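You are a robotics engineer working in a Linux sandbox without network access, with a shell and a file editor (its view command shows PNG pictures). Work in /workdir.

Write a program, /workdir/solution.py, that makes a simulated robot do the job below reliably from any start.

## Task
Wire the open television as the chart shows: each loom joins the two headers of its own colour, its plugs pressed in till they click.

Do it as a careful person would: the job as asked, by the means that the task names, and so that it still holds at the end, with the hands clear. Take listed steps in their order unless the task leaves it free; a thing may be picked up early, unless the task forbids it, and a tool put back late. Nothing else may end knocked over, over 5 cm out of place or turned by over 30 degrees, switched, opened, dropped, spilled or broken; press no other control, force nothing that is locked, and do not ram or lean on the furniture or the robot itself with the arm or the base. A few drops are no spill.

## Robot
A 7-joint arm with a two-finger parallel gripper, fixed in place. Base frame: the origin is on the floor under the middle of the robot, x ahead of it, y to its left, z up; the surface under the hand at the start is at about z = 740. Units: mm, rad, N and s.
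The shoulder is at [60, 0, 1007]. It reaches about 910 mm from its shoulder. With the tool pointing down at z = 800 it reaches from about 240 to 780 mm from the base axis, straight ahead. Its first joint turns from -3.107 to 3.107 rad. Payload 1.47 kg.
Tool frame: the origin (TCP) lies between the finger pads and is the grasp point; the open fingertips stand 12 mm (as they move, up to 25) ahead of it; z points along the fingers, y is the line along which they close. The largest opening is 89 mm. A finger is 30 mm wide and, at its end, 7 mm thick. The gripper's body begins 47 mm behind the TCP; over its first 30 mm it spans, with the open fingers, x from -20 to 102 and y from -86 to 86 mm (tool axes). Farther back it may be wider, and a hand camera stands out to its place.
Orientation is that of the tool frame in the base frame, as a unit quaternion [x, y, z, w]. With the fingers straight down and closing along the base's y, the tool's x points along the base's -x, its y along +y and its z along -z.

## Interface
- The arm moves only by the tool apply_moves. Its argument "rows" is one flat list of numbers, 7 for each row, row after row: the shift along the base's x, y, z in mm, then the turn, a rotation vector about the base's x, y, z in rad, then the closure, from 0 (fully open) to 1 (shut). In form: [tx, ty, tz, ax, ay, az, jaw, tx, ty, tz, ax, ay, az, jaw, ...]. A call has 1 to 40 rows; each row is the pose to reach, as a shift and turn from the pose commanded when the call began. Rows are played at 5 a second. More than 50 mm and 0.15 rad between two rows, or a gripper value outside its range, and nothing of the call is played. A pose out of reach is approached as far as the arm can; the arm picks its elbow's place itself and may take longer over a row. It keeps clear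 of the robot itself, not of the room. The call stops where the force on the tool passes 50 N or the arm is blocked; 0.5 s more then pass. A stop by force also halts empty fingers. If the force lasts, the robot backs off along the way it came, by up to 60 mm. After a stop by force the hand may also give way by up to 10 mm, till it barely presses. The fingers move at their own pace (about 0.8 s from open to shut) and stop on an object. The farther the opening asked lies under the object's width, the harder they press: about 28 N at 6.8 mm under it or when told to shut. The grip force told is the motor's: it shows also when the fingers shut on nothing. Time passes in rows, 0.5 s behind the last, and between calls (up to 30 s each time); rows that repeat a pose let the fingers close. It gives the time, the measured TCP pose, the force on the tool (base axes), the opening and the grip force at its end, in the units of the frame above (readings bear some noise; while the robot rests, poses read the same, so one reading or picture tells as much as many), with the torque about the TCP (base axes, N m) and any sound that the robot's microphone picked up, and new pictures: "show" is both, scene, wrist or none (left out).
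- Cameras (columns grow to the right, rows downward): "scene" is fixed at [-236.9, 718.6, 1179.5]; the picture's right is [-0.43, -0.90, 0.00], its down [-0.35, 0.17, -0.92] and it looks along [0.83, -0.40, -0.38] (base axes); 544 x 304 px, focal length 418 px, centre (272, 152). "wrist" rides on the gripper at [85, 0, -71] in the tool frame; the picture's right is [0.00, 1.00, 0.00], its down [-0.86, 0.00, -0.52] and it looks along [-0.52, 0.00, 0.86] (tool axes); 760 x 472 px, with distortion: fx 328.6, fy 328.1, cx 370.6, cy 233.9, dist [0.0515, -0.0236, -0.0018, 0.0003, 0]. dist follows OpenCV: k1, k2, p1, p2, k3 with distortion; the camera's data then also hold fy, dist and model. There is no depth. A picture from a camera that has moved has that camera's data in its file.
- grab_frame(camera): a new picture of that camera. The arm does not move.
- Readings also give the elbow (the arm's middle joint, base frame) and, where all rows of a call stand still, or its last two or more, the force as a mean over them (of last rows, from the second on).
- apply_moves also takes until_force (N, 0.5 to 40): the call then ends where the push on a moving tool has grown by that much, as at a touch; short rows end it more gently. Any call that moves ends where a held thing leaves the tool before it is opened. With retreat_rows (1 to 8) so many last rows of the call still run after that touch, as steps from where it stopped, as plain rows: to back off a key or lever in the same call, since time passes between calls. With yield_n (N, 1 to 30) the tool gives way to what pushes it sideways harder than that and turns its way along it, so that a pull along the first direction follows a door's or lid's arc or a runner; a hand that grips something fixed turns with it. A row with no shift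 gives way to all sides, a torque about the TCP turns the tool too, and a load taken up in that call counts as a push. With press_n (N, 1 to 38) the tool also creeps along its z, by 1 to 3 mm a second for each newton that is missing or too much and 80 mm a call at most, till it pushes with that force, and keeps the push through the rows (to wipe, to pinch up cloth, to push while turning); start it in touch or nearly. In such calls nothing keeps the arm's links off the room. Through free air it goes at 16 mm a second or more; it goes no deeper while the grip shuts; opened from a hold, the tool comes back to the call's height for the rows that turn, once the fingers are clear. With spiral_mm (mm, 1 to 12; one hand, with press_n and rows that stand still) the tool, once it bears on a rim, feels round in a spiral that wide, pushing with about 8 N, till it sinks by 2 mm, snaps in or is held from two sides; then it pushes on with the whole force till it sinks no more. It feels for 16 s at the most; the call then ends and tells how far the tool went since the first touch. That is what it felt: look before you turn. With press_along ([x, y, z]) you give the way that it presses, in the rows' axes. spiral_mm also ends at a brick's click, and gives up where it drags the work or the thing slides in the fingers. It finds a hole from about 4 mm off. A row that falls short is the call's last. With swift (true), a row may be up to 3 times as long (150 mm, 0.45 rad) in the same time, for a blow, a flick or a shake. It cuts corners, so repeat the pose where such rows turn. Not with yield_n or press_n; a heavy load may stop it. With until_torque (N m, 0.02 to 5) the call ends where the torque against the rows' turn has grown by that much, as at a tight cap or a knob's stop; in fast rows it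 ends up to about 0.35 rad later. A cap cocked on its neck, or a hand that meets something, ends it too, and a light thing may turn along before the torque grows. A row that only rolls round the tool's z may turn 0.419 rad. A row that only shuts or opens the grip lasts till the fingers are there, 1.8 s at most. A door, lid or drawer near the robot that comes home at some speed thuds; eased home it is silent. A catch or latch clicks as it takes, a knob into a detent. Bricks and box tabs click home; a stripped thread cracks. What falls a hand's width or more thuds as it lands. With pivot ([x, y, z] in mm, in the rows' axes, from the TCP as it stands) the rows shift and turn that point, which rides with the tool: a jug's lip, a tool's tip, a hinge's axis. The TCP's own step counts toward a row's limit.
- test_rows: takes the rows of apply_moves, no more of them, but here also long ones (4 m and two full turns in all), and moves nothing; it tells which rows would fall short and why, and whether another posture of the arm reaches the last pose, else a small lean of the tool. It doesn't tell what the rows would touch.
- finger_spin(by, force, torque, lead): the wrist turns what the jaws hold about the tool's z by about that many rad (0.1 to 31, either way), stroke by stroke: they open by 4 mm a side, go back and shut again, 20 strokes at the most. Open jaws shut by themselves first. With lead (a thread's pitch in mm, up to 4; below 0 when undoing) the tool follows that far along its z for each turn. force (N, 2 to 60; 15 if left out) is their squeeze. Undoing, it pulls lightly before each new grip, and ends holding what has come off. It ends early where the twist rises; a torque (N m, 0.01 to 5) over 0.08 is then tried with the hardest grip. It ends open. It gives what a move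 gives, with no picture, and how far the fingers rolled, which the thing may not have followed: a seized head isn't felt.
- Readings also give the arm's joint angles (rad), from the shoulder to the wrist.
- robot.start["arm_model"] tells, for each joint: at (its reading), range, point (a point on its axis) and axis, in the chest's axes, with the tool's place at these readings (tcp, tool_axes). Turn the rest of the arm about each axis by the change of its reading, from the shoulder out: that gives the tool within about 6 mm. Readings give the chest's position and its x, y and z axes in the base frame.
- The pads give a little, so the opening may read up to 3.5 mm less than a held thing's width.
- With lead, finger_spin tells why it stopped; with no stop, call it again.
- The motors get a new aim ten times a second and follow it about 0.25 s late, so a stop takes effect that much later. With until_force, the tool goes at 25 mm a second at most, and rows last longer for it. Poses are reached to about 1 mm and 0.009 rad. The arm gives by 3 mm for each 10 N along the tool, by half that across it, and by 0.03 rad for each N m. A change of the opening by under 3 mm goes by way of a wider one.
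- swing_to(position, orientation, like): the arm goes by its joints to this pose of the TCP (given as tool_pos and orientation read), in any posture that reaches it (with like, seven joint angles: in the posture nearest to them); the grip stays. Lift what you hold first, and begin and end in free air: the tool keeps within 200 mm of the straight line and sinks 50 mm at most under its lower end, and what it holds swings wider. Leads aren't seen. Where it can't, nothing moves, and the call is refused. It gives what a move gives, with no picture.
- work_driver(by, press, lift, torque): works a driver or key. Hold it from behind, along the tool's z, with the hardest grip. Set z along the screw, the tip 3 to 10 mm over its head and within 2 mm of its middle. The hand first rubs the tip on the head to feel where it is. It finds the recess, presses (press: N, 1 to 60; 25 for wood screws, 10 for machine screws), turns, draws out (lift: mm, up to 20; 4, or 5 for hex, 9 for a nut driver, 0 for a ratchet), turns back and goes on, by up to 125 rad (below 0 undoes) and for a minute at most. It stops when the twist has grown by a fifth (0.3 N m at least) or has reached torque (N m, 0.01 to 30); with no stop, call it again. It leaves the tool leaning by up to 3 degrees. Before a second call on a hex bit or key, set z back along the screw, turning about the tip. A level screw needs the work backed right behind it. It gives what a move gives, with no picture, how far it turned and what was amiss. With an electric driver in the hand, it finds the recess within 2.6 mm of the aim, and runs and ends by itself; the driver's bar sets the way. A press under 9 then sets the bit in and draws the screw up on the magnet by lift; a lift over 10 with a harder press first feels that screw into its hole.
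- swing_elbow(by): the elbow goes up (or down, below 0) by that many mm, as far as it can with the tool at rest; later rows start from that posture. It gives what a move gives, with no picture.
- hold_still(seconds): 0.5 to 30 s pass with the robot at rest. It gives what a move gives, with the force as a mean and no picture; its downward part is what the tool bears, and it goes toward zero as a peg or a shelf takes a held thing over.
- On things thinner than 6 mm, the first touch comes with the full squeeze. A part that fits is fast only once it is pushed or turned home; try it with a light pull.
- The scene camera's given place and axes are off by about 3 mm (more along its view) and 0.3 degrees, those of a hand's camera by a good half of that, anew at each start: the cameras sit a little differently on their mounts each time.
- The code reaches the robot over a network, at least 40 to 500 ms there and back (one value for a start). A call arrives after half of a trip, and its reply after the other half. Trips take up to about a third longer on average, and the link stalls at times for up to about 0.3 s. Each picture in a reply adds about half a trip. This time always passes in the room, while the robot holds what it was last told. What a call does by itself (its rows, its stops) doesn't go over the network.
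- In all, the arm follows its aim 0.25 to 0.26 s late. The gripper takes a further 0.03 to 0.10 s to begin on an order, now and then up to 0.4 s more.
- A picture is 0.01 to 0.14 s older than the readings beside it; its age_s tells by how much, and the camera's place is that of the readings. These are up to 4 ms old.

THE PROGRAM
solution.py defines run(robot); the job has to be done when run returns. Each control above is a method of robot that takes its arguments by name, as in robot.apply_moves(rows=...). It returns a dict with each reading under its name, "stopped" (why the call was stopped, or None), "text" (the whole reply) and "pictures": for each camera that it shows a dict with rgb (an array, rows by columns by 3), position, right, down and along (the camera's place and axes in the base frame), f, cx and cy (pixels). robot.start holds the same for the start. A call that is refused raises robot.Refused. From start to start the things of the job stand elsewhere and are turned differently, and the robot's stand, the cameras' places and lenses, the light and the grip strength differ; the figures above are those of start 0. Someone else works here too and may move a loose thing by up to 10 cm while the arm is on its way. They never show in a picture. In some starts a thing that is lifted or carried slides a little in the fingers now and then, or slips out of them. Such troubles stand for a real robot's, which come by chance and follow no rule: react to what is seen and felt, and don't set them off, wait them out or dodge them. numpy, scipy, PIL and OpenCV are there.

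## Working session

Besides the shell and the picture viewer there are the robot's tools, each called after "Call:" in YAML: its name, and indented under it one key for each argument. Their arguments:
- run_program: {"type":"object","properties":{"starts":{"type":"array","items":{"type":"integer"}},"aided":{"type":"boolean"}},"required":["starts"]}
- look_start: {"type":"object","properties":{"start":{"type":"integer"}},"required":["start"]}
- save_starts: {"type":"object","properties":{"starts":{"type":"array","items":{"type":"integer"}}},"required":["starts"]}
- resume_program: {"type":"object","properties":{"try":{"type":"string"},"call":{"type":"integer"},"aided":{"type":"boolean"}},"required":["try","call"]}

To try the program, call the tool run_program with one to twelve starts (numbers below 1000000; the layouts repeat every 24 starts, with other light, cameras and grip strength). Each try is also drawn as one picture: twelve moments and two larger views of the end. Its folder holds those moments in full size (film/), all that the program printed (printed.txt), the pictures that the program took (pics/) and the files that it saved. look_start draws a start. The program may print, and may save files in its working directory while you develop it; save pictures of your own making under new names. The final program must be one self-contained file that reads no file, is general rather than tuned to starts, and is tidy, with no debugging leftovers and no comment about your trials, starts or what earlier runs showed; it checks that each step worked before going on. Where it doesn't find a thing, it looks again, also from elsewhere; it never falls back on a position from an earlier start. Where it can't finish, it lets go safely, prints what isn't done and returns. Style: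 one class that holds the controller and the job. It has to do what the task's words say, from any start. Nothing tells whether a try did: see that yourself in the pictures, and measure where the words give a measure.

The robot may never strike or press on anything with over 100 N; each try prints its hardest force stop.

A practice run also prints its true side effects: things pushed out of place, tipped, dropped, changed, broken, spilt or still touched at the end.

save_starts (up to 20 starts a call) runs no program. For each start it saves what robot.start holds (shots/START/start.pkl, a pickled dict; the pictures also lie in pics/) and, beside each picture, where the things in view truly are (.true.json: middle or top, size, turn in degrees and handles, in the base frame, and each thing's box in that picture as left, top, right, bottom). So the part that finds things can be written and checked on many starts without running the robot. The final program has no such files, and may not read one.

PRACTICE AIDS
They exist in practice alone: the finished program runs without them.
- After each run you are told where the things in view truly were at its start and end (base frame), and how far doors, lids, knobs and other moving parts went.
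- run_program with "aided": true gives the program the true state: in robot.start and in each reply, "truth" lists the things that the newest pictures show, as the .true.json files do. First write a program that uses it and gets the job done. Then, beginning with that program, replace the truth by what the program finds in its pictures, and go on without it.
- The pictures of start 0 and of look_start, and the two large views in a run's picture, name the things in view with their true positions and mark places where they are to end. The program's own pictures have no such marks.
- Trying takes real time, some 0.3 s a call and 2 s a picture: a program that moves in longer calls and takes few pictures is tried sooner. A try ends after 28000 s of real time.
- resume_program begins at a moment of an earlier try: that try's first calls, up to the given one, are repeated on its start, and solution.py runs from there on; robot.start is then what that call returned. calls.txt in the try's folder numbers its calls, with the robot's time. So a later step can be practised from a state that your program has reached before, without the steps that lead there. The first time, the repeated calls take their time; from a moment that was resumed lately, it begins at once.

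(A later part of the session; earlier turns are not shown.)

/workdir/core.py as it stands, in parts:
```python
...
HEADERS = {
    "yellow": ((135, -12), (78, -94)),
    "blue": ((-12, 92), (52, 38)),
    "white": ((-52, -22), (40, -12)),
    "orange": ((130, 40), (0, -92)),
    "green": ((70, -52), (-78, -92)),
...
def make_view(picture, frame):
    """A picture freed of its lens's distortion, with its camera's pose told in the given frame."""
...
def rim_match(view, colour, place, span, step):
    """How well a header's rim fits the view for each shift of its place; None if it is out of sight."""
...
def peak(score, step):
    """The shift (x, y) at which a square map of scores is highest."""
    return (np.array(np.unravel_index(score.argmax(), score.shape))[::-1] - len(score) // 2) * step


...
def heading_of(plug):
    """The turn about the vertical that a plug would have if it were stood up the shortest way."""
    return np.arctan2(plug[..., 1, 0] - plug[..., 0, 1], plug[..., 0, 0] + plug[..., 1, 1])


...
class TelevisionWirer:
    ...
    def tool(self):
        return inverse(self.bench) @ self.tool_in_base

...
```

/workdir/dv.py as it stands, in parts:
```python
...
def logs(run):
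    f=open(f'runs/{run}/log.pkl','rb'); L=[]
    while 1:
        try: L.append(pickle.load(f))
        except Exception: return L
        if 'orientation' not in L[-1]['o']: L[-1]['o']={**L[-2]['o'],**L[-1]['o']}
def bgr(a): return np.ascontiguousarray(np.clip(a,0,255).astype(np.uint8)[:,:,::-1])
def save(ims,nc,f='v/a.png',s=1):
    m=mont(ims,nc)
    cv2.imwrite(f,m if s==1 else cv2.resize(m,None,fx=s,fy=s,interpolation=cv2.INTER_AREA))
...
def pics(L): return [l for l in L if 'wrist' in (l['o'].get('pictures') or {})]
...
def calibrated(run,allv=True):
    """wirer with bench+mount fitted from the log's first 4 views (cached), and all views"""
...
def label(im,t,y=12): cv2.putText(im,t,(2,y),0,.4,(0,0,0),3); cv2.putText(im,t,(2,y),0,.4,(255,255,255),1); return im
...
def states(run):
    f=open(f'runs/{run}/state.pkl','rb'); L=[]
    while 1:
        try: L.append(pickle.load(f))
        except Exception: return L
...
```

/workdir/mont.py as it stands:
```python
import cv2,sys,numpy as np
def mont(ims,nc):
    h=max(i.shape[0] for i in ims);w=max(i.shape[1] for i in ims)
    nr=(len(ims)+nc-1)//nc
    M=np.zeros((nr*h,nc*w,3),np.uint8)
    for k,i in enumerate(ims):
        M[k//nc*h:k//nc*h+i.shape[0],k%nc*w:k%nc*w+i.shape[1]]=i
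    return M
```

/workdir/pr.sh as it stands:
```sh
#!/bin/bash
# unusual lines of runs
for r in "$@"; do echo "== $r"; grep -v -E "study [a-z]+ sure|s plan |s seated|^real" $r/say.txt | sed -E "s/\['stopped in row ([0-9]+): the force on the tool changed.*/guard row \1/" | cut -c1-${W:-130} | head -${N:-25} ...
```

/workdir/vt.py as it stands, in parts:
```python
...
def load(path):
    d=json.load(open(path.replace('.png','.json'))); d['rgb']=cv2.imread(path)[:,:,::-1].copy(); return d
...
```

```bash
cd /workdir; head -30 runs/018_start40/say.txt | cut -c1-220; echo; head -40 runs/018_start42/say.txt | cut -c1-220; du -sh runs/018_start4[02]; df -h . | tail -1
```

```text
   7   27s table (0 20 0 y0 t0)
  13   54s search yellow sure 1.71 (-377 30 17 y68 t2) (-319 -78 18 y-163 t4) | blue sure 1.52 (-306 22 18 y-37 t4) (-282 -36 18 y63 t2) | white sure 1.40 (-289 34 17 y51 t4) (-264 -25 18 y77 t10) | orange sure 1.63 (428
  16   73s study red sure 1.85 (273 -150 18 y-176 t1) (118 -166 10 y-12 t5)
  16   73s plan (273 -150 18 y-176 t1) -> (-52 34 37 y180 t0) cost 0.8 risk 0.0 pitch -0 shift 0 depth 3.0 open 7 lean 1 q7 -0.7>0.1 land (-210 28 17 y-16 t0) 0.5 pull 0.00
  30  118s seated [-0.2 -1.3  0.9]
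  36  130s study red sure 1.72 (-199 27 17 y-6 t41)
  36  130s plan (-199 27 17 y-6 t41) -> (-140 92 37 y180 t0) cost 9.0 risk 3.1 pitch 30 shift -0 depth 1.0 open 7 lean 24 q7 -2.3>0.5 
  48  164s seated [-0.7  0.5 -1. ]
  53  176s study red sure 1.71 
  56  195s study yellow sure 1.95 (-319 -78 18 y-161 t4) (-377 30 17 y67 t2)
  56  195s plan (-377 30 17 y67 t2) -> (78 -94 37 y180 t0) cost 3.0 risk 0.1 pitch -0 shift -3 depth 3.0 open 7 lean 2 q7 2.5>-0.2 land (180 -13 30 y-65 t0) 0.6 pull 0.15
  70  242s seated [0.3 1.  0.7]
  76  254s study yellow sure 1.83 (186 -21 30 y-63 t20)
  76  254s plan (186 -21 30 y-63 t20) -> (135 -12 37 y0 t0) cost 2.5 risk 0.2 pitch 15 shift 0 depth 3.0 open 7 lean 8 q7 0.8>-0.4 
  88  285s seated [0.4 2.1 1.5]
  93  296s study yellow sure 1.82 
  97  317s study white sure 1.59 (-288 34 17 y52 t2) (-264 -26 18 y76 t7)
  97  317s plan (-264 -26 18 y76 t7) -> (40 -12 37 y0 t0) cost 6.2 risk 1.8 pitch 7 shift 9 depth 5.5 open 16 lean 1 q7 -0.9>-0.1 land (81 29 34 y-19 t0) 1.2 pull 0.15
 112  370s SWEEP 1 [12.  0.]
 118  396s PRESS FAILED [-4.8 -3.6 27.7]
 118  396s REST (260 -50 18 y-45 t0)
 127  425s study blue sure 1.80 (-302 18 18 y-29 t3) (-323 -76 17 y20 t3)
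 127  425s plan (-302 18 18 y-29 t3) -> (-12 92 37 y0 t0) cost 1.1 risk 0.0 pitch 0 shift 0 depth 3.0 open 7 lean 3 q7 1.0>-0.0 land (14 1 30 y49 t0) 0.3 pull 0.00
 143  469s SWEEP 1 [12.  0.]
 147  482s PRESS FAILED [ 0.9  0.2 40. ]
 147  482s REST (-260 50 18 y0 t0)
 156  516s study blue sure 1.90 (-258 51 18 y-1 t2) (-238 -21 18 y68 t1)
 156  516s plan (-258 51 18 y-1 t2) -> (52 38 37 y0 t0) cost 1.5 risk 0.0 pitch 0 shift 0 depth 3.0 open 7 lean 2 q7 0.4>-0.1 land (73 -32 34 y69 t0) 0.3 pull 0.00
 171  556s SWEEP 1 [12.  0.]
 177  570s PRESS FAILED [-0.5 -3.  28.8]

   6   27s table (10 26 -0 y-1 t0)
  12   58s search yellow sure 1.74 (-365 -79 17 y170 t3) (-344 -48 17 y-78 t9) | blue sure 1.76 (-273 -23 17 y-110 t3) (-349 48 17 y-38 t3) | white sure 1.69 (-286 -159 17 y-40 t2) (-174 -161 19 y59 t8) | orange UNSURE 1
  15   80s study blue sure 1.88 (-273 -23 17 y-110 t1) (-349 48 17 y-38 t2)
  15   80s plan (-273 -23 17 y-110 t1) -> (-12 92 37 y0 t0) cost 1.9 risk 0.0 pitch 0 shift 0 depth 3.0 open 7 lean 1 q7 2.5>0.1 land (-51 -5 34 y72 t0) 0.2 pull 0.00
  29  128s seated [ 0.1  2.8 -0.2]
  34  141s study blue sure 1.72 (-51 3 35 y79 t9)
  34  141s plan (-51 3 35 y79 t9) -> (52 38 37 y180 t0) cost 3.0 risk 1.5 pitch -7 shift -0 depth 1.0 open 7 lean 1 q7 1.9>-0.0 
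  46  176s seated [ 0.   0.8 -1.2]
  51  189s study blue sure 1.74 
  54  206s study red sure 1.86 (218 39 18 y108 t22) (325 -84 17 y150 t1)
  57  228s study yellow sure 1.97 (-364 -79 18 y171 t6) (-343 -49 18 y-78 t6)
  57  228s plan (-364 -79 18 y171 t6) -> (135 -12 37 y0 t0) cost 3.1 risk 0.1 pitch 0 shift 0 depth 3.0 open 7 lean 6 q7 -2.3>-0.2 land (118 -43 34 y114 t0) 1.4 pull 0.15
  71  270s seated [-0.2  1.3 -0.6]
  76  284s study yellow sure 1.88 (120 -48 35 y127 t22)
  76  284s plan (120 -48 35 y127 t22) -> (78 -94 37 y180 t0) cost 2.1 risk 0.8 pitch -7 shift 0 depth 3.0 open 7 lean 20 q7 1.0>-0.1 
  88  319s seated [ 0.1  0.9 -1.1]
  93  331s study yellow sure 1.84 
  96  350s study white sure 1.85 (-285 -158 17 y-40 t5) (-172 -161 17 y59 t3)
  96  350s plan (-285 -158 17 y-40 t5) -> (40 -12 37 y0 t0) cost 4.0 risk 0.1 pitch 0 shift 0 depth 3.0 open 7 lean 5 q7 1.6>-0.0 land (135 38 43 y85 t0) 1.4 pull 0.15
 110  392s seated [ 0.3  0.6 -0.9]
 115  404s study white sure 1.72 (115 43 35 y78 t1)
 115  404s plan (115 43 35 y78 t1) -> (-52 -22 37 y180 t0) cost 2.2 risk 0.0 pitch -0 shift 0 depth 3.0 open 7 lean 1 q7 1.6>0.2 
 127  443s seated [0.2 2.7 0.2]
 132  456s study white sure 1.59 
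 135  473s study green sure 1.54 (275 -154 18 y177 t6) (360 -88 18 y71 t9)
 138  489s study red sure 1.84 (217 38 17 y111 t24) (326 -81 17 y161 t10)
 147  532s study+ green UNSURE 1.10 (360 -87 18 y70 t9)
 147  532s plan (360 -87 18 y70 t9) -> (-78 -92 37 y0 t0) cost 4.8 risk 0.2 pitch 0 shift 0 depth 3.0 open 7 lean 9 q7 -2.0>0.3 land (-220 129 17 y-144 t0) 0.7 pull 0.15
 161  587s seated [-0.4  2.  -0.8]
 171  622s study+ green UNSURE 1.44 
 171  622s SHIFT green (-146 27 40 y54 t0) risk 8.1 at 48 lean 14
 176  646s REST (-177 5 32 y62 t14)
 183  666s study green sure 1.56 (-167 20 34 y83 t62)
 183  666s SHIFT green (-167 20 34 y83 t62) risk 7.8 at 33 lean 16
 187  679s TAKE FAILED 16.0
 192  693s study green sure 1.44 (-167 20 33 y83 t64)
 192  693s SHIFT green (-167 20 33 y83 t64) risk 9.2 at 35 lean 30
 197  710s REST (-175 -63 39 y162 t15)
 204  731s study green sure 1.65 (-172 -61 30 y137 t17)
 204  731s plan (-172 -61 30 y137 t17) -> (70 -52 37 y180 t0) cost 4.5 risk 0.1 pitch -15 shift 0 depth 3.0 open 7 lean 5 q7 1.2>-0.1 
1.2G	runs/018_start40
1.2G	runs/018_start42
/dev/vda        252G  9.1G   73G  12% /
```

```bash
cd /workdir && cat > /tmp/c.py <<'E'
from dv import *
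from core import *
for n in (37,38,39,40,42,43,44,45,46,47):
    b,m,t=pickle.load(open(f'runs/018_start{n}/cal.pkl','rb'))
    print(n,b[:3,3],np.degrees(heading_of(b)).round(1),m[:3,3],t[:2,3],np.degrees(heading_of(t)).round(1))
E
./py /tmp/c.py
```

```text
37 [491.36 336.05 740.11] -45.1 [ 84.55   0.95 -71.48] [ 1.33 19.67] 0.0
38 [420.69 406.65 739.42] -44.9 [ 83.71   0.28 -70.82] [ 0.67 19.33] 0.0
39 [491.47 335.82 739.9 ] -45.0 [ 84.31   0.87 -72.8 ] [-8.17 19.67] -0.0
40 [456.17 371.32 739.29] -45.2 [ 87.09   2.24 -72.97] [ 0.17 19.67] 0.1
42 [374.7  373.09 739.35] -43.8 [ 86.37   2.3  -73.3 ] [10.   25.83] -1.2
43 [484.96 261.31 740.38] -44.9 [ 84.56   0.88 -71.6 ] [ 2.67 26.67] -0.1
44 [ 485.22 -109.79  740.68] -89.8 [ 86.83  -0.7  -71.49] [-8. 20.] -0.0
45 [420.79 335.76 740.07] -45.0 [ 82.85   0.25 -69.61] [ 0.33 19.33] 0.2
46 [526.77 300.56 740.44] -44.9 [ 84.98  -1.07 -70.89] [-8.83 20.  ] -0.1
47 [473.57 307.52 739.35] -44.9 [ 87.9   -0.08 -72.46] [-6.33  2.83] -0.0
```

```bash
cd /workdir && cat calls.py at.py; cat > /tmp/trunc.py <<'E'
import pickle,sys,os
run,n=sys.argv[1],int(sys.argv[2])
f=open(f'runs/{run}/log.pkl','rb'); g=open(f'runs/{run}/log2.pkl','wb')
for i in range(n): pickle.dump(pickle.load(f),g)
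g.close(); os.rename(f'runs/{run}/log.pkl',f'runs/{run}/logfull.pkl'); os.rename(f'runs/{run}/log2.pkl',f'runs/{run}/log.pkl')
E
python /tmp/trunc.py 018_start40 600; python /tmp/trunc.py 018_start42 600; ./py calls.py 018_start40 104 118; ./py calls.py 018_start40 136 147
```

```text
from dv import *
from core import *
run=sys.argv[1]; L=logs(run); B=pickle.load(open(f'runs/{run}/cal.pkl','rb'))[0]
for l in L[int(sys.argv[2]):int(sys.argv[3])+1]:
    o=l['o']; T=inverse(B)@pose(Rotation.from_quat(o['orientation']).as_matrix(),o['tool_pos']); ln,h=lean_and_heading(T)
    print(l['n'],'%.0fs'%o['time'],'>'.join([w for w in l['who'] if w not in('run','h','f','put','play','<genexpr>')][-2:]),'tip',carry(T,(0,0,TIP)).round(1),'lean',np.degrees(ln[:2]).round(),'h%.0f'%np.degrees(h),'F',(B[:3,:3].T@o['wrist_force']).round(1),'op',o['opening'],'q7 %.1f'%o['joint angles'][6],o.get('heard') or '',(o['stopped'] or '')[:30],o.get('the tool went since the first touch',''))
# at.py run:n ... -> crops of the last 4 pictures up to call n (+4) round the planned plug, with planned fingertips
from dv import *
from core import *
ims=[]
for a in sys.argv[1:]:
    run,n=a.split(':'); n=int(n); W,L,_=calibrated(run,False)
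    st=[s for s in states(run) if s['tag']=='plan' and s['n']<=n][-1]; p=st['plan']
    for v in views_of(W,[l for l in pics(L) if l["n"]<=st["n"]+3][-3:]):
        S=260; half=float(os.environ.get("H",45)); im=draw_plug(v,p.colour,p.plug,S,half)
        c=project(v,p.plug[:3,3]); s=S/(2*half*v.lens[0,0]/dot(p.plug[:3,3]-v.camera[:3,3],v.camera[:3,2]))
        px=lambda P:np.clip((project(v,P)-c)*s+S/2,-9999,9999).astype(np.int32)
        if np.isfinite(p.risk):
          for sd in (1,-1): cv2.polylines(im,[px(carry(p.pick,[(x,sd*(p.opening/2+y),TIP) for x,y in ((-15,0),(15,0),(15,7),(-15,7))]))],True,(0,255,255))
        for lo in st['looms'].values():
            for q in px(lo.lead): cv2.circle(im,tuple(map(int,q)),1,(255,0,255),-1)
        ims.append(label(im,'%s %d'%(run,v.n)))
save(ims,6)
104 336s carry_through>move tip [-266.4  -11.8   75.4] lean [-1.  1.] h165 F [ 0.1 -0.1 -0.4] op 23.6 q7 -0.7   
105 341s carry_through>move tip [ 45.7   7.8 192. ] lean [ 8. -0.] h90 F [-0.4 -0.4  0.2] op 23.6 q7 -0.1   
106 344s carry_through>move tip [ 42.2 -23.2  73. ] lean [7. 0.] h90 F [ 0.4  0.2 -1. ] op 23.6 q7 -0.1   
107 346s press_home>move tip [ 41.5 -19.5  56.5] lean [7. 0.] h90 F [-0.6  1.  -0.5] op 23.6 q7 -0.1   
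108 348s press_home>move tip [ 38.2 -18.6  42.8] lean [7. 0.] h90 F [-0.1  0.8 -0.5] op 23.6 q7 -0.1   
109 365s handle>press_home tip [ 40.4 -20.1  33.4] lean [ 8. -0.] h89 F [-0.8  1.8  5.3] op 23.6 q7 -0.0   [-0.1, -4.2, -0.5]
110 367s handle>press_home tip [ 40.4 -20.   33.1] lean [8. 0.] h89 F [-2.  -7.1 21.2] op 23.6 q7 -0.0   
111 368s press_home>move tip [ 40.4 -20.   33.1] lean [8. 0.] h89 F [-1.5 -6.8 20.9] op 23.6 q7 -0.0   
112 370s press_home>move tip [ 39.7 -23.   63.2] lean [ 7. -1.] h90 F [-0.4 -0.4 -0.4] op 23.6 q7 -0.0   
113 371s press_home>move tip [ 52.6 -20.8  54.4] lean [7. 0.] h90 F [ 0.6 -0.1 -0.3] op 23.6 q7 -0.1   
114 374s press_home>move tip [ 40.3 -19.8  40.4] lean [8. 0.] h90 F [-0.1 -0.1  0.4] op 23.6 q7 -0.1   
115 392s handle>press_home tip [ 40.5 -20.8  32.8] lean [ 7. -0.] h91 F [5.7 1.3 6. ] op 24.5 q7 -0.1   [-0.9, -1.2, -0.6]
116 394s handle>press_home tip [ 40.5 -20.7  32.7] lean [ 7. -0.] h91 F [ 3.4 -7.2 21. ] op 24.5 q7 -0.1   
117 394s press_home>move tip [ 40.5 -20.6  32.7] lean [ 7. -0.] h91 F [ 3.9 -8.4 21.7] op 24.5 q7 -0.1   
118 396s press_home>move tip [ 35.2 -23.9  61.2] lean [7. 1.] h90 F [-0.4  0.3  0.7] op 23.7 q7 -0.1   
136 452s carry_through>move tip [ 25.1  28.1 212.5] lean [ 0. -0.] h90 F [-0.6 -0.9 -0.6] op 24.1 q7 -0.2   
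137 456s carry_through>move tip [-11.4  90.7  75.5] lean [0. 0.] h90 F [ 0.6  0.3 -0.1] op 24.1 q7 -0.2   
138 457s press_home>move tip [-13.2  92.5  59.3] lean [-0. -0.] h90 F [0.4 0.1 0.1] op 24.1 q7 -0.2   
139 459s press_home>move tip [-10.5  91.8  45.9] lean [-0.  0.] h90 F [ 0.8 -0.1  0.1] op 24.1 q7 -0.2   
140 465s handle>press_home tip [-13.7  96.2  36.2] lean [-0.  1.] h90 F [ 0.4 -1.1  2.4] op 24.1 q7 -0.2  stopped in row 5: it sank and  [0.4, 4.5, -5.8]
141 466s handle>press_home tip [-13.7  98.5  33.6] lean [-0.  0.] h90 F [-1.8 -9.1 21.2] op 24.1 q7 -0.2   
142 467s press_home>move tip [-13.7  98.5  33.6] lean [-0.  0.] h90 F [-1.  -9.6 20.9] op 24.1 q7 -0.2   
143 469s press_home>move tip [-12.7  89.2  63.3] lean [-0.  1.] h90 F [-0.6  0.1  0. ] op 24.1 q7 -0.2   
144 471s press_home>move tip [ 0.7 92.5 59. ] lean [-0. -0.] h90 F [ 0.4 -0.5 -0.6] op 24.1 q7 -0.2   
145 474s press_home>move tip [-11.5  92.1  44.9] lean [ 0. -0.] h90 F [-0.2  0.2 -0.3] op 24.1 q7 -0.2   
146 480s handle>press_home tip [-17.   95.8  36.2] lean [0. 0.] h90 F [-0.6 -0.9  1.5] op 24.1 q7 -0.2  stopped in row 5: it sank and  [-1.5, 5.9, -5.8]
147 482s press_home>move tip [-11.1  92.2  77. ] lean [ 0. -0.] h90 F [-0.   0.6 -0.5] op 24.1 q7 -0.2   
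```

```bash
cd /workdir && sed -n 31,75p runs/018_start40/say.txt | grep -v "s plan" | cut -c1-150; echo;  sed -n 41,100p runs/018_start42/say.txt | grep -v "s plan" | cut -c1-150
```

```text
 177  570s REST (-260 50 18 y0 t0)
  !call 181 ['stopped in row 8: the force on the tool changed by as much a']
 187  604s study blue sure 1.85 (-262 48 18 y-4 t2) (-240 -18 18 y75 t0)
 200  659s SWEEP 1 [12.  0.]
 206  686s PRESS FAILED [-4.7 -6.  24.4]
 206  686s REST (-260 0 18 y180 t0)
 215  718s study blue sure 1.90 (-257 -0 18 y172 t4) (-279 50 18 y-94 t1)
 228  767s SWEEP 1 [12.  0.]
 234  784s PRESS FAILED [ 0.1 -1.  26. ]
 234  784s REST (-260 0 18 y180 t0)
 243  814s study blue sure 1.90 (-258 -2 17 y176 t5) (-286 43 17 y-89 t2)
 256  859s SWEEP 1 [12.  0.]
 260  884s PRESS FAILED [-0.6  0.  40.5]
 260  884s REST (260 0 18 y180 t0)
 269  915s study blue sure 1.88 (274 -4 18 y169 t11) (241 28 18 y-83 t3)
 282  972s SWEEP 1 [12.  0.]
 286  991s PRESS FAILED [ 0.2 -2.7 35.1]
 286  991s REST (-260 50 18 y0 t0)
  !call 290 ['stopped in row 8: the force on the tool changed by as much a']
 295 1021s study blue sure 1.91 (-244 40 18 y106 t4) (-276 61 18 y-9 t3)
 308 1066s SWEEP 1 [12.  0.]
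 312 1089s PRESS FAILED [ 2.2 -3.  35.5]
 312 1089s REST (-260 50 18 y0 t0)
  !call 316 ['stopped in row 9: the force on the tool changed by as much a']
 322 1122s study blue sure 1.88 (-279 57 18 y-7 t3) (-243 36 17 y108 t2)
 335 1168s SWEEP 1 [12.  0.]
 339 1192s PRESS FAILED [ 4.  -2.2 34.4]
 339 1192s REST (-260 50 18 y180 t0)
  !call 343 ['stopped in row 8: the force on the tool changed by as much a']
 348 1222s study blue sure 1.91 (-282 64 18 y-72 t0) (-246 43 17 y175 t10)
 361 1265s SWEEP 1 [12.  0.]
 365 1287s PRESS FAILED [ 6.3 -4.4 35.2]
 365 1287s REST (-260 50 18 y180 t0)
  !call 369 ['stopped in row 7: the force on the tool changed by as much a']
 374 1317s study blue sure 1.92 (-242 39 18 y174 t12) (-282 67 18 y-79 t3)
 389 1359s SWEEP 1 [12.  0.]
 395 1377s PRESS FAILED [ 1.8  0.5 27. ]

  !call 210 ['stopped in row 6: the force on the tool changed by as much a']
 210  746s TAKE FAILED 20.9
 215  758s study green sure 1.70 (-172 -61 30 y136 t20)
  !call 220 ['stopped in row 7: the force on the tool changed by as much a']
 220  773s TAKE FAILED 23.0
 225  785s study green sure 1.69 (-172 -61 30 y136 t20)
  !call 230 ['stopped in row 6: the force on the tool changed by as much a']
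 230  799s TAKE FAILED 21.5
 235  811s study green sure 1.63 (-172 -61 30 y137 t19)
  !call 240 ['stopped in row 6: the force on the tool changed by as much a']
 240  825s TAKE FAILED 22.8
 245  837s study green sure 1.63 (-172 -61 30 y137 t19)
 257  879s seated [ 0.4  3.5 -0.3]
 262  892s study green sure 1.65 
 265  906s study red sure 1.48 (-201 43 16 y112 t72) (-79 -66 27 y141 t86)
 265  906s SHIFT red (-201 43 16 y112 t72) risk 3.3 at 15 lean 14
 270  922s REST (-260 0 19 y90 t21)
 280  958s study red sure 1.82 (-269 2 14 y77 t87) (-168 -130 12 y136 t91)
 280  958s SHIFT red (-269 2 14 y77 t87) risk 4.3 at 21 lean 15
 285  972s REST (-320 0 19 y90 t27)
 294 1007s study red sure 1.86 (-207 -100 13 y151 t80) (-334 -3 16 y89 t60)
 308 1054s seated [-0.9 -0.6 -0.8]
 315 1072s study red sure 1.66 (113 45 34 y-163 t25)
 327 1112s seated [-0.2  2.5  0.6]
 332 1125s study red sure 1.78 
 335 1138s study orange sure 1.92 (419 25 20 y-130 t27) (444 80 19 y8 t58)
  !call 346 ['stopped in row 5: the force on the tool changed by as much a']
 350 1179s seated [-0.3  4.8  1.8]
 355 1192s study orange sure 1.81 (199 38 18 y-133 t66)
 355 1192s SHIFT orange (199 38 18 y-133 t66) risk 8.6 at 57 lean 38
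 360 1205s REST (227 27 18 y-153 t0)
 367 1227s study orange sure 1.79 (240 -23 19 y-135 t28)
  !call 375 ['stopped in row 35: the force on the tool changed by as much ']
 375 1257s TRANSFER FAILED 17.9 stopped in row 35: the force on the tool changed by as much as was asked; the commanded pose now lies on the row's lin
 375 1257s REST (244 -29 18 y-135 t0)
  !call 377 ['stopped in row 12: the force on the tool changed by as much ']
 382 1286s study orange sure 1.83 (244 -32 17 y-114 t24)
  !call 389 ['stopped in row 22: the force on the tool changed by as much ']
 389 1308s TRANSFER FAILED 18.6 stopped in row 22: the force on the tool changed by as much as was asked; the commanded pose now lies on the row's lin
 389 1308s REST (253 -30 18 y-113 t0)
 397 1335s study orange sure 1.76 (234 -32 17 y-90 t22)
  !call 404 ['stopped in row 21: the force on the tool changed by as much ']
 404 1358s TRANSFER FAILED 18.5 stopped in row 21: the force on the tool changed by as much as was asked; the commanded pose now lies on the row's lin
 404 1358s REST (242 -28 18 y-89 t0)
 411 1382s study orange sure 1.76 (225 -36 18 y-69 t23)
 423 1425s seated [-0.4  0.6 -0.6]
  !call 426 heard pop
 431 1448s study+ orange UNSURE 1.15 
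 434 1460s seats [ 0.26  0.1   0.33  0.17  0.09  0.03 -0.03 -0.25  0.4   0.19  0.1   0.25]
```

```bash
cd /workdir && cat > tv.py <<'E'
# TV drift over a run: shift of header rims in each study
from dv import *
from core import *
for run in sys.argv[1:]:
    run=os.path.basename(run); W,L,_=calibrated(run,False); S=states(run); out=[]
    for p,st in zip(S,S[1:]):
        if st['tag']!='study' or st['n']>=len(L): continue
        ls=[l for l in pics(L) if p['n']<l['n']<=st['n'] and 'study' in l['who']]
        A=[];B=[]
        for l in ls:
            v=make_view(l['o']['pictures']['wrist'],W.bench); W.reply=l['o']; v.camera=W.tool@W.mount
            for c in HEADERS:
                for h in (0,1):
                    if h in st['seated'][c]: continue
                    s=rim_match(v,c,HEADERS[c][h],10,.4)
                    if s is not None and s.max()>.3: A.append(HEADERS[c][h]); B.append(peak(s,.4))
        if len(A)>3:
            A=np.array(A,float);B=np.array(B)
            x=least_squares(lambda x:(x[:2]+x[2]/100*A[:,::-1]*(-1,1)-B).ravel(),np.r_[np.median(B,0),0],loss='cauchy',f_scale=.4).x
            out.append('%d:(%.1f %.1f %.1f°)'%(st['n'],x[0],x[1],np.degrees(x[2]/100)))
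    print(run,' '.join(out),flush=True); del W,L,S
E
./py tv.py 018_start40 018_start42 018_start47 018_start37 016_start25
```

```text
018_start40 16:(0.3 0.1 0.0°) 36:(0.3 -0.1 0.0°) 53:(0.1 -0.3 0.0°) 56:(2.1 -0.7 -0.1°) 76:(0.7 0.8 0.1°) 93:(0.6 1.0 0.0°) 127:(-1.1 -6.0 -1.0°) 156:(-0.8 -5.9 -0.7°) 215:(-2.3 -9.8 -1.2°) 243:(-1.3 -10.2 -1.2°) 269:(-3.9 -7.9 -1.0°) 322:(-3.1 -9.2 -1.0°) 374:(-2.9 -10.1 -1.1°) 404:(-8.2 -6.7 2.4°) 432:(-3.1 -10.7 -0.7°) 459:(-3.0 -9.7 -0.4°) 570:(-3.1 -6.1 -0.6°)
018_start42 34:(0.1 0.0 -0.0°) 51:(0.2 0.2 -0.0°) 54:(-0.8 0.4 -0.0°) 76:(0.5 0.8 0.0°) 93:(0.2 0.8 0.0°) 96:(0.2 0.4 0.2°) 115:(-0.2 0.9 0.0°) 132:(0.3 0.8 0.0°) 135:(0.2 1.6 -0.2°) 138:(0.4 1.7 0.0°) 171:(-0.2 0.9 0.1°) 183:(0.2 1.0 0.3°) 192:(-0.2 0.6 -0.0°) 215:(0.2 1.1 0.1°) 235:(0.8 1.7 0.0°) 245:(-0.5 1.1 0.0°) 265:(0.2 1.0 -0.0°) 315:(0.1 1.2 0.0°)
018_start47 51:(0.2 0.5 -0.1°) 68:(0.4 0.5 -0.0°) 71:(-1.2 2.3 -0.1°) 90:(-0.1 0.3 0.0°) 107:(0.4 0.5 -0.0°) 110:(0.3 1.5 -0.0°) 129:(0.4 0.8 -0.0°) 146:(0.1 1.4 0.0°) 149:(1.0 0.1 0.1°) 170:(0.6 0.6 0.1°) 188:(0.7 1.2 -0.0°) 212:(0.8 2.0 -0.0°) 230:(0.8 2.1 -0.1°)
018_start37 36:(0.3 -0.0 -0.0°) 53:(0.4 0.3 -0.0°) 57:(0.4 0.3 0.0°) 76:(0.4 0.4 0.0°) 94:(0.5 0.3 0.0°) 97:(0.2 1.2 -0.1°) 116:(0.5 0.6 0.0°) 134:(0.3 0.9 0.1°) 156:(0.4 0.8 0.0°) 173:(0.1 0.8 0.1°) 177:(-0.1 3.0 -0.6°) 196:(0.4 1.3 0.0°) 213:(0.5 1.3 0.0°)
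016_start25 16:(0.4 -0.9 -0.1°) 33:(0.0 1.5 -0.0°) 49:(0.5 0.1 -0.0°) 69:(0.4 -0.4 0.1°) 84:(-0.3 -0.8 0.0°) 87:(0.5 1.4 -0.1°) 104:(-0.1 -0.6 0.0°) 119:(-0.1 0.5 -0.0°) 122:(-0.0 0.7 -0.1°) 139:(-0.6 0.7 -0.1°) 155:(-0.9 1.0 0.0°) 176:(-0.6 0.1 -0.0°) 192:(-0.7 0.1 -0.1°)
```

```bash
cd /workdir; sed -n 101,135p runs/018_start42/say.txt | cut -c1-170; grep "s plan" runs/018_start42/say.txt | sed -n '8,19p' | cut -c1-190;  ./py calls.py 018_start42 344 352;  ./py calls.py 018_start42 374 377; ./py calls.py 018_start42 418 427
```

```text
 437 1470s seats [0.14]
 440 1479s seats [0.24]
 443 1487s seats [0.09]
 446 1496s seats [0.08]
 449 1506s seats [-0.15]
 452 1515s seats [0.09]
  !call 460 ['stopped in row 4: the force on the tool changed by as much a']
 510 1629s seats [ 0.22  0.14  0.37  0.22 -0.02  0.15  0.06  0.13  0.21  0.11  0.23]
 513 1638s seats [0.16]
 516 1647s seats [0.15]
 519 1655s seats [0.14]
 519 1655s search orange UNSURE 1.15 
 522 1666s study orange sure 1.49 (-8 -70 30 y150 t16)
 522 1666s plan (-8 -70 30 y150 t16) -> (0 -92 37 y180 t0) cost 9.8 risk 4.8 pitch 22 shift -9 depth 1.0 open 9 lean 13 q7 0.5>0.1 
 534 1703s seated [-4.   2.8 -0.2]
  !call 536 ['out of reach, approached as far as the arm can: row 1 (row 1']
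  !call 538 heard pop
 542 1725s study+ orange UNSURE 1.20 
 545 1738s seats [ 0.07 -0.07  0.25  0.05 -0.06  0.13 -0.02 -0.25  0.04  0.08 -0.05  0.11]
 548 1748s seats [0.01]
 551 1757s seats [-0.]
 554 1765s seats [0.14]
 558 1776s seats [-0.06]
 561 1784s seats [0.05]
 565 1796s seats [-0.24]
 568 1805s seats [0.]
 571 1814s seats [0.17]
 574 1823s seats [-0.03]
 577 1832s seats [-0.09]
 625 1927s seats [ 0.08 -0.03  0.26  0.08 -0.02 -0.02 -0.01  0.11  0.03]
 628 1936s seats [0.03]
 631 1945s seats [-0.02]
 634 1954s seats [0.12]
 637 1964s seats [0.03]
 640 1972s seats [0.07]
 204  731s plan (-172 -61 30 y137 t17) -> (70 -52 37 y180 t0) cost 4.5 risk 0.1 pitch -15 shift 0 depth 3.0 open 7 lean 5 q7 1.2>-0.1 
 215  758s plan (-172 -61 30 y136 t20) -> (70 -52 37 y180 t0) cost 7.0 risk 2.8 pitch -7 shift 3 depth 3.0 open 9 lean 12 q7 1.5>-0.1 
 225  785s plan (-172 -61 30 y136 t20) -> (70 -52 37 y180 t0) cost 8.9 risk 3.9 pitch -22 shift -6 depth 3.0 open 7 lean 7 q7 1.1>-0.1 
 235  811s plan (-172 -61 30 y137 t19) -> (70 -52 37 y180 t0) cost 10.9 risk 6.8 pitch -0 shift 6 depth 3.0 open 9 lean 19 q7 1.7>-0.1 
 245  837s plan (-172 -61 30 y137 t19) -> (70 -52 37 y180 t0) cost 13.5 risk 8.9 pitch -15 shift -6 depth 1.0 open 9 lean 5 q7 1.3>-0.1 
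 294 1007s plan (-334 -3 16 y89 t60) -> (-52 34 37 y180 t0) cost 21.2 risk 7.3 pitch 45 shift -3 depth 1.0 open 11 lean 18 q7 1.6>1.5 land (121 70 30 y169 t0) 2.0 pull 0.35
 315 1072s plan (113 45 34 y-163 t25) -> (-140 92 37 y0 t0) cost 4.4 risk 2.3 pitch -7 shift 3 depth 3.0 open 9 lean 18 q7 2.8>0.3 
 335 1138s plan (419 25 20 y-130 t27) -> (130 40 37 y180 t0) cost 11.4 risk 3.6 pitch -0 shift 0 depth 3.0 open 11 lean 9 q7 -1.5>-0.2 land (179 57 30 y-27 t0) 0.5 pull 0.15
 367 1227s plan (240 -23 19 y-135 t28) -> (0 -92 37 y180 t0) cost 5.5 risk 3.7 pitch -0 shift -6 depth 3.0 open 7 lean 28 q7 -1.3>0.1 
 382 1286s plan (244 -32 17 y-114 t24) -> (0 -92 37 y0 t0) cost 4.0 risk 0.2 pitch 15 shift 0 depth 3.0 open 7 lean 9 q7 1.3>0.1 
 397 1335s plan (234 -32 17 y-90 t22) -> (0 -92 37 y0 t0) cost 7.7 risk 0.7 pitch 7 shift -3 depth 3.0 open 7 lean 14 q7 0.9>0.1 
 411 1382s plan (225 -36 18 y-69 t23) -> (0 -92 37 y180 t0) cost 10.3 risk 2.3 pitch -0 shift 0 depth 3.0 open 9 lean 16 q7 -2.7>0.1 
344 1167s carry_through>move tip [130.7  40.2  77.8] lean [-0. -0.] h90 F [0.5 0.9 0. ] op 18.8 q7 -0.2   
345 1168s press_home>move tip [129.6  40.6  59.5] lean [0. 0.] h90 F [ 0.7  1.3 -0.4] op 18.8 q7 -0.2   
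346 1170s press_home>move tip [129.6  39.6  47.9] lean [-0.  0.] h90 F [-0.3 -0.3  0.2] op 18.8 q7 -0.2  stopped in row 5: the force on 
347 1172s press_home>move tip [129.2  40.4  51.1] lean [-0.  0.] h90 F [ 0.1 -0.6 -0.1] op 18.8 q7 -0.2   
348 1176s handle>press_home tip [129.9  43.   40.1] lean [ 0. -0.] h90 F [0.  0.1 0.6] op 18.2 q7 -0.2 snap stopped in row 5: it sank and  [1.6, 1.2, -7.2]
349 1178s handle>press_home tip [129.7  44.7  38.8] lean [ 1. -0.] h90 F [-1.3 -7.5 19.8] op 18.2 q7 -0.2   
350 1179s press_home>move tip [129.7  44.8  38.8] lean [ 1. -0.] h90 F [-1.6 -7.3 20.4] op 18.2 q7 -0.2   
351 1181s let_go>grip_to tip [129.8  44.7  38.2] lean [ 1. -0.] h90 F [-0.1  0.9  0.2] op 25.1 q7 -0.2   
352 1183s let_go>move tip [129.4  45.  103.4] lean [ 1. -0.] h90 F [1.3 1.2 0.5] op 25.1 q7 -0.2   
374 1242s take>grip_to tip [235.4 -18.5  19. ] lean [-20.  19.] h135 F [-0.5  0.6  0.4] op 17.9 q7 -1.1   
375 1257s carry_through>move tip [ 12.7 -92.5  79.9] lean [-1.  1.] h92 F [ 2.5  1.4 -0.4] op 17.9 q7 -0.0  stopped in row 35: the force o 
376 1270s carry_through>move tip [240.6 -26.   77.8] lean [ 0. -0.] h134 F [ 0.7  0.1 -0.5] op 17.9 q7 -1.0   
377 1273s set_down>move tip [240.  -24.3  17.4] lean [ 0. -0.] h134 F [-0.6  0.  -0.3] op 17.9 q7 -1.0  stopped in row 12: the force o 
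418 1411s carry_through>move tip [  0.7 -93.5  76.2] lean [ 0. -0.] h90 F [ 2.5  1.2 -0.5] op 18.0 q7 0.0   
419 1413s press_home>move tip [ -0.4 -92.3  58.2] lean [-0. -0.] h90 F [0.6 0.4 0. ] op 18.0 q7 0.1   
420 1415s press_home>move tip [  1.3 -90.4  46.2] lean [-0. -0.] h90 F [0.3 0.3 0.2] op 18.0 q7 0.1   
421 1421s handle>press_home tip [ -0.4 -92.5  36.9] lean [-1.  0.] h89 F [-0.7  0.4 -0.4] op 18.0 q7 0.1 snap stopped in row 5: it sank and  [-2.7, -0.4, -5.6]
422 1423s handle>press_home tip [ -0.4 -91.4  36.4] lean [-1.  0.] h89 F [ 0.6 -8.1 17.9] op 18.0 q7 0.2   
423 1425s press_home>move tip [ -0.4 -91.4  36.4] lean [-1.  0.] h89 F [ 0.1 -7.9 19.6] op 18.0 q7 0.2   
424 1427s let_go>grip_to tip [ -0.  -91.2  36.7] lean [-0.  0.] h89 F [0.9 0.8 0.6] op 24.8 q7 0.2   
425 1429s let_go>move tip [  1.8 -92.8 104.3] lean [-0. -0.] h89 F [ 5.9  2.6 -5.7] op 24.8 q7 0.0   
426 1431s look>travel tip [-18.5 -11.5 138.5] lean [9. 5.] h79 F [0.2 0.7 0.4] op 88.8 q7 0.2 pop  
427 1434s look>travel tip [ 90.9 -56.9 125.6] lean [21.  2.] h47 F [-0.5  0.5  0.3] op 88.8 q7 0.2   
```

```bash
cd /workdir && cat > pv.py <<'E'
# pv.py run n n n ... raw pictures at or before call n
from dv import *
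from core import *
L=logs(sys.argv[1]); P=pics(L); ims=[]
for n in sys.argv[2:]:
    l=[l for l in P if l['n']<=int(n)][-1]; ims.append(label(bgr(l['o']['pictures']['wrist']['rgb']),str(l['n'])))
save(ims,2)
E
./py pv.py 018_start42 265 355 411 430
```

```text
(no output)
```

View /workdir/v/a.png

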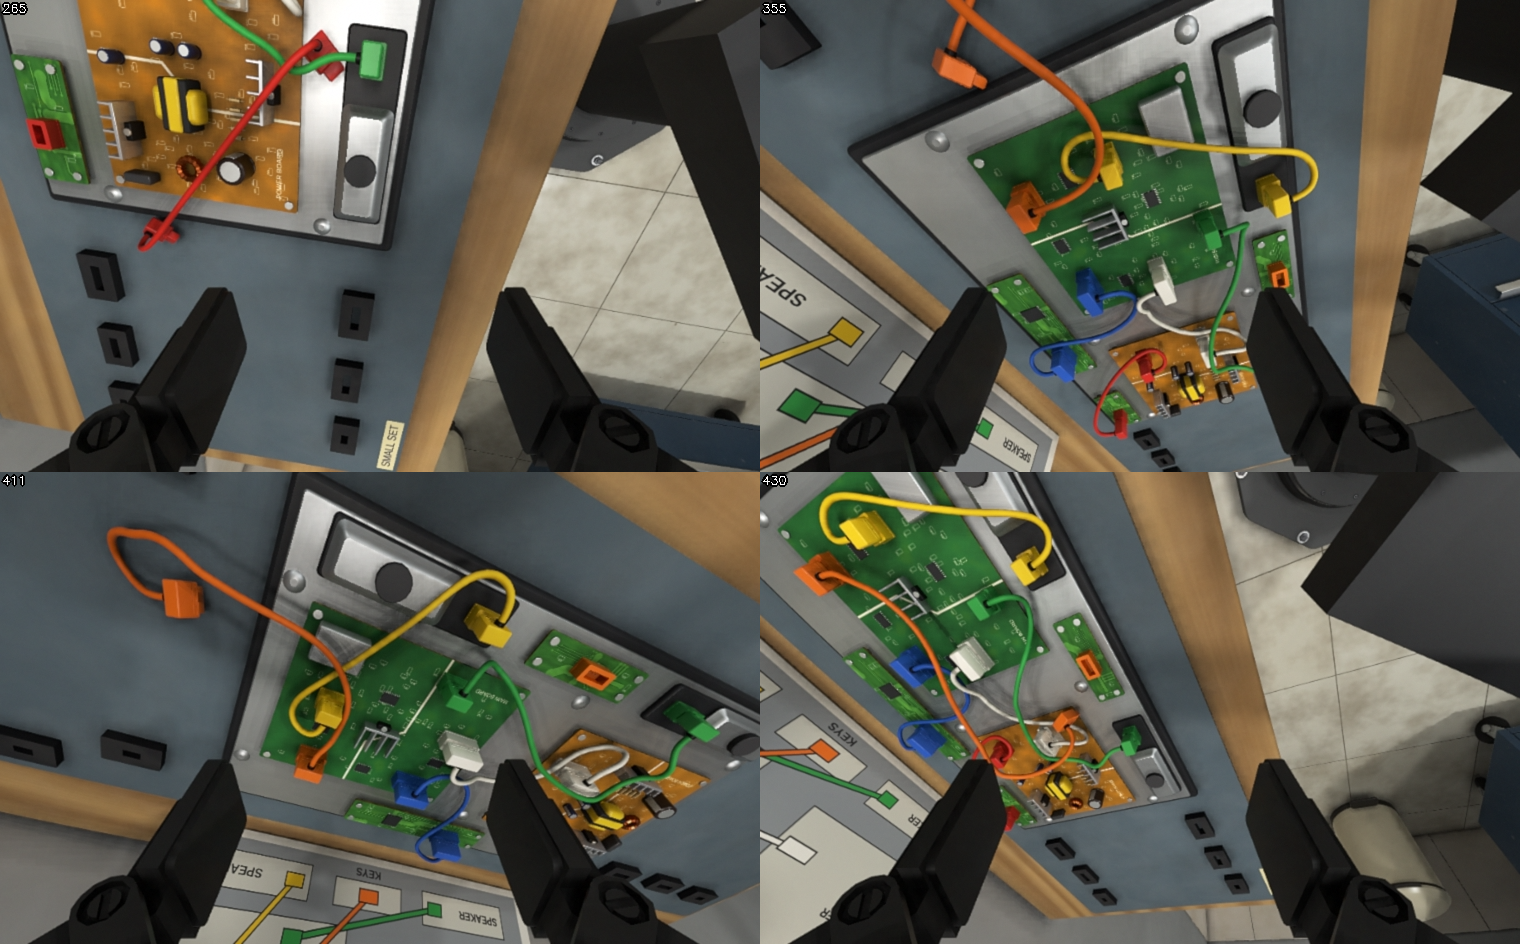

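```bash
cd /workdir && ./py pv.py 018_start42 426 428 538 540; ./py calls.py 018_start42 528 539; for n in 37 38 39 43 44 45 46 47; do N=40 W=120 ./pr.sh runs/018_start$n | grep -v -E "table|search"; done
```

```text
528 1679s take>grip_to tip [ -0.8 -61.1  32.8] lean [11.  6.] h57 F [ 0.9 -0.4  3. ] op 19.3 q7 0.3   
529 1685s carry_through>move tip [ -0.3 -81.7  75.7] lean [22.  0.] h90 F [ 1.6  0.4 -0.6] op 18.5 q7 0.4   
530 1687s press_home>move tip [ -0.2 -85.2  64.9] lean [22. -0.] h90 F [0.9 0.1 0.6] op 18.5 q7 0.5   
531 1689s press_home>move tip [  0.9 -83.7  50.3] lean [23. -0.] h90 F [0.5 0.3 0.8] op 18.5 q7 0.6   
532 1699s handle>press_home tip [ -4.2 -81.4  43.4] lean [23. -0.] h89 F [ 0.6 -0.7  1.3] op 18.0 q7 0.7 snap stopped in row 5: it sank and  [-2.3, 4.6, -6.1]
533 1702s handle>press_home tip [ -4.  -80.5  42.4] lean [23. -0.] h89 F [ 3.1 -5.4 19. ] op 18.0 q7 0.8   
534 1703s press_home>move tip [ -3.9 -80.6  42.4] lean [23. -0.] h89 F [ 1.5 -2.6 15.5] op 18.0 q7 0.8   
535 1705s let_go>grip_to tip [ -3.7 -80.6  42.7] lean [23. -0.] h89 F [ 0.9  0.9 -0.6] op 24.9 q7 0.8   
536 1706s let_go>move tip [ -3.3 -81.4  42.8] lean [25. -0.] h89 F [ 1.  -0.4 -0.2] op 24.9 q7 1.1   
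537 1708s travel>raise_elbow tip [ -3.5 -81.2  42.5] lean [24. -0.] h89 F [ 0.8 -0.1  0.1] op 24.9 q7 1.1   
538 1711s look>travel tip [ 22.1 -13.1 147.5] lean [ 4. -3.] h102 F [0.2 0.6 0.7] op 88.8 q7 -0.1 pop  
539 1714s look>travel tip [ 92.6 -90.1 127.2] lean [ 7. -5.] h25 F [ 0.3 -0.1 -0.2] op 88.8 q7 1.1   
== runs/018_start37
  !call 27 guard row 6
 258  769s seats [0.34 0.14 0.39 0.36 0.29 0.13 0.32 0.16 0.36 0.2  0.28 0.43]
 322  877s seats [0.22 0.09 0.25 0.22 0.15 0.09 0.2  0.17 0.24 0.14 0.19 0.29]
 325  885s seats [0.13]
 328  894s seats [0.08]
== runs/018_start38
  73  280s SHIFT blue (28 130 17 y-150 t27) risk 7.9 at 18 lean 2
  78  295s REST (22 138 25 y-144 t5)
 267  895s seats [0.06 0.07 0.32 0.25 0.2  0.27 0.21 0.27 0.26 0.33 0.47 0.26]
 270  905s seats [0.11]
 273  913s seats [0.22]
 336 1041s seats [ 0.04 -0.    0.25  0.19  0.18  0.18  0.17  0.14  0.24  0.22  0.34  0.21]
 339 1052s seats [0.15]
 342 1061s seats [0.21]
== runs/018_start39
 258  834s seats [0.26 0.28 0.31 0.26 0.25 0.41 0.15 0.08 0.35 0.23 0.38 0.32]
 261  843s seats [0.15]
 324  958s seats [0.16 0.27 0.22 0.2  0.18 0.16 0.08 0.03 0.31 0.23 0.24 0.24]
 327  967s seats [0.19]
 330  976s seats [0.1]
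== runs/018_start43
  !call 125 guard row 5
  !call 143 guard row 5
 236  697s study orange LOST
  !call 262 heard pop, pop
 273  806s seats [ 0.41  0.33  0.33  0.37  0.42  0.22  0.34  0.3   0.3  -0.19 -0.08]
 276  814s seats [-0.12]
 279  822s seats [-0.11]
 323  946s SHIFT red (51 8 34 y-17 t43) risk 8.1 at 48 lean 7
 329  960s REST (32 65 32 y1 t17)
  !call 330 guard row 6
 330  963s TRANSFER FAILED 2.4 stopped in row 6: the force on the tool changed by as much as was asked; the commanded po
 337  977s SHIFT red (45 9 34 y-14 t49) risk 6.7 at 23 lean 1
 342  988s REST (21 72 32 y13 t27)
 370 1053s seats [0.34 0.28 0.25 0.27 0.39 0.23 0.25 0.22 0.38 0.2  0.09 0.25]
 373 1060s seats [0.17]
 436 1158s seats [0.35 0.25 0.26 0.24 0.27 0.23 0.27 0.17 0.31 0.21 0.18 0.21]
== runs/018_start44
 156  513s study+ white sure 1.69 (-411 -56 18 y-159 t4) (-270 -122 18 y179 t4)
 277  860s seats [ 0.29  0.38  0.37  0.35  0.27  0.24  0.27  0.32  0.32 -0.02  0.21  0.3 ]
 280  867s seats [-0.02]
 343  973s seats [ 0.23  0.36  0.29  0.34  0.24  0.32  0.24  0.1   0.3  -0.15  0.21  0.27]
 346  981s seats [0.22]
 349  989s seats [-0.13]
 358 1020s study+ green UNSURE 1.35 
 358 1020s SHIFT green (75 16 34 y164 t0) risk 5.4 at 72 lean 8
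 363 1038s REST (-9 65 32 y162 t0)
  !call 364 guard row 6
 364 1041s TRANSFER FAILED 3.0 stopped in row 6: the force on the tool changed by as much as was asked; the commanded po
 375 1077s study+ green UNSURE 1.38 
 375 1077s SHIFT green (75 -49 39 y24 t0) risk 5.0 at 47 lean 8
 380 1095s REST (-27 41 40 y43 t0)
  !call 381 guard row 4
 381 1097s TRANSFER FAILED 3.2 stopped in row 4: the force on the tool changed by as much as was asked; the commanded po
 392 1131s study+ green UNSURE 1.48 
 392 1131s SHIFT green (79 -30 29 y91 t0) risk 5.2 at 55 lean 13
 397 1145s REST (13 50 31 y138 t0)
  !call 398 guard row 3
 398 1147s TRANSFER FAILED 2.8 stopped in row 3: the force on the tool changed by as much as was asked; the commanded po
 411 1184s study+ green UNSURE 1.45 
 411 1184s SHIFT green (76 -29 28 y100 t0) risk 4.0 at 43 lean 3
 416 1201s REST (-88 62 35 y144 t0)
  !call 417 guard row 2
 417 1202s TRANSFER FAILED 2.7 stopped in row 2: the force on the tool changed by as much as was asked; the commanded po
  !call 418 guard row 2
 428 1238s study+ green UNSURE 1.41 
 428 1238s SHIFT green (61 -56 53 y-26 t0) risk 4.9 at 32 lean 17
 433 1255s REST (-14 17 36 y-20 t0)
  !call 434 guard row 3
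 434 1256s TRANSFER FAILED 2.8 stopped in row 3: the force on the tool changed by as much as was asked; the commanded po
 446 1293s study+ green UNSURE 1.39 
 446 1293s SHIFT green (71 -51 36 y16 t0) risk 5.1 at 40 lean 6
 451 1309s REST (80 -162 18 y2 t0)
  !call 452 guard row 3
 452 1310s TRANSFER FAILED 2.5 stopped in row 3: the force on the tool changed by as much as was asked; the commanded po
== runs/018_start45
 253  724s seats [0.3  0.39 0.25 0.31 0.22 0.21 0.19 0.21 0.28 0.18 0.25 0.24]
 317  825s seats [0.26 0.26 0.31 0.27 0.14 0.15 0.07 0.2  0.26 0.2  0.28 0.2 ]
 320  833s seats [0.17]
== runs/018_start46
  !call 39 guard row 7
 132  410s study+ green UNSURE 1.30 
 162  503s SWEEP 0 [-5. 11.]
  !call 164 guard row 9
 256  741s seats [0.13 0.2  0.35 0.41 0.36 0.29 0.21 0.34 0.33 0.32 0.24 0.34]
 319  844s seats [0.02 0.14 0.22 0.24 0.24 0.15 0.08 0.19 0.25 0.19 0.11 0.2 ]
 322  852s seats [0.14]
 325  859s seats [0.08]
 328  867s seats [0.11]
== runs/018_start47
 170  587s study+ orange sure 1.69 (296 -60 15 y-134 t43)
 273  902s seats [0.27 0.35 0.2  0.27 0.25 0.17 0.19 0.08 0.26 0.21 0.18 0.25]
 276  910s seats [0.15]
 339 1030s seats [0.23 0.29 0.22 0.21 0.13 0.17 0.22 0.04 0.2  0.24 0.14 0.18]
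 342 1038s seats [0.11]
```

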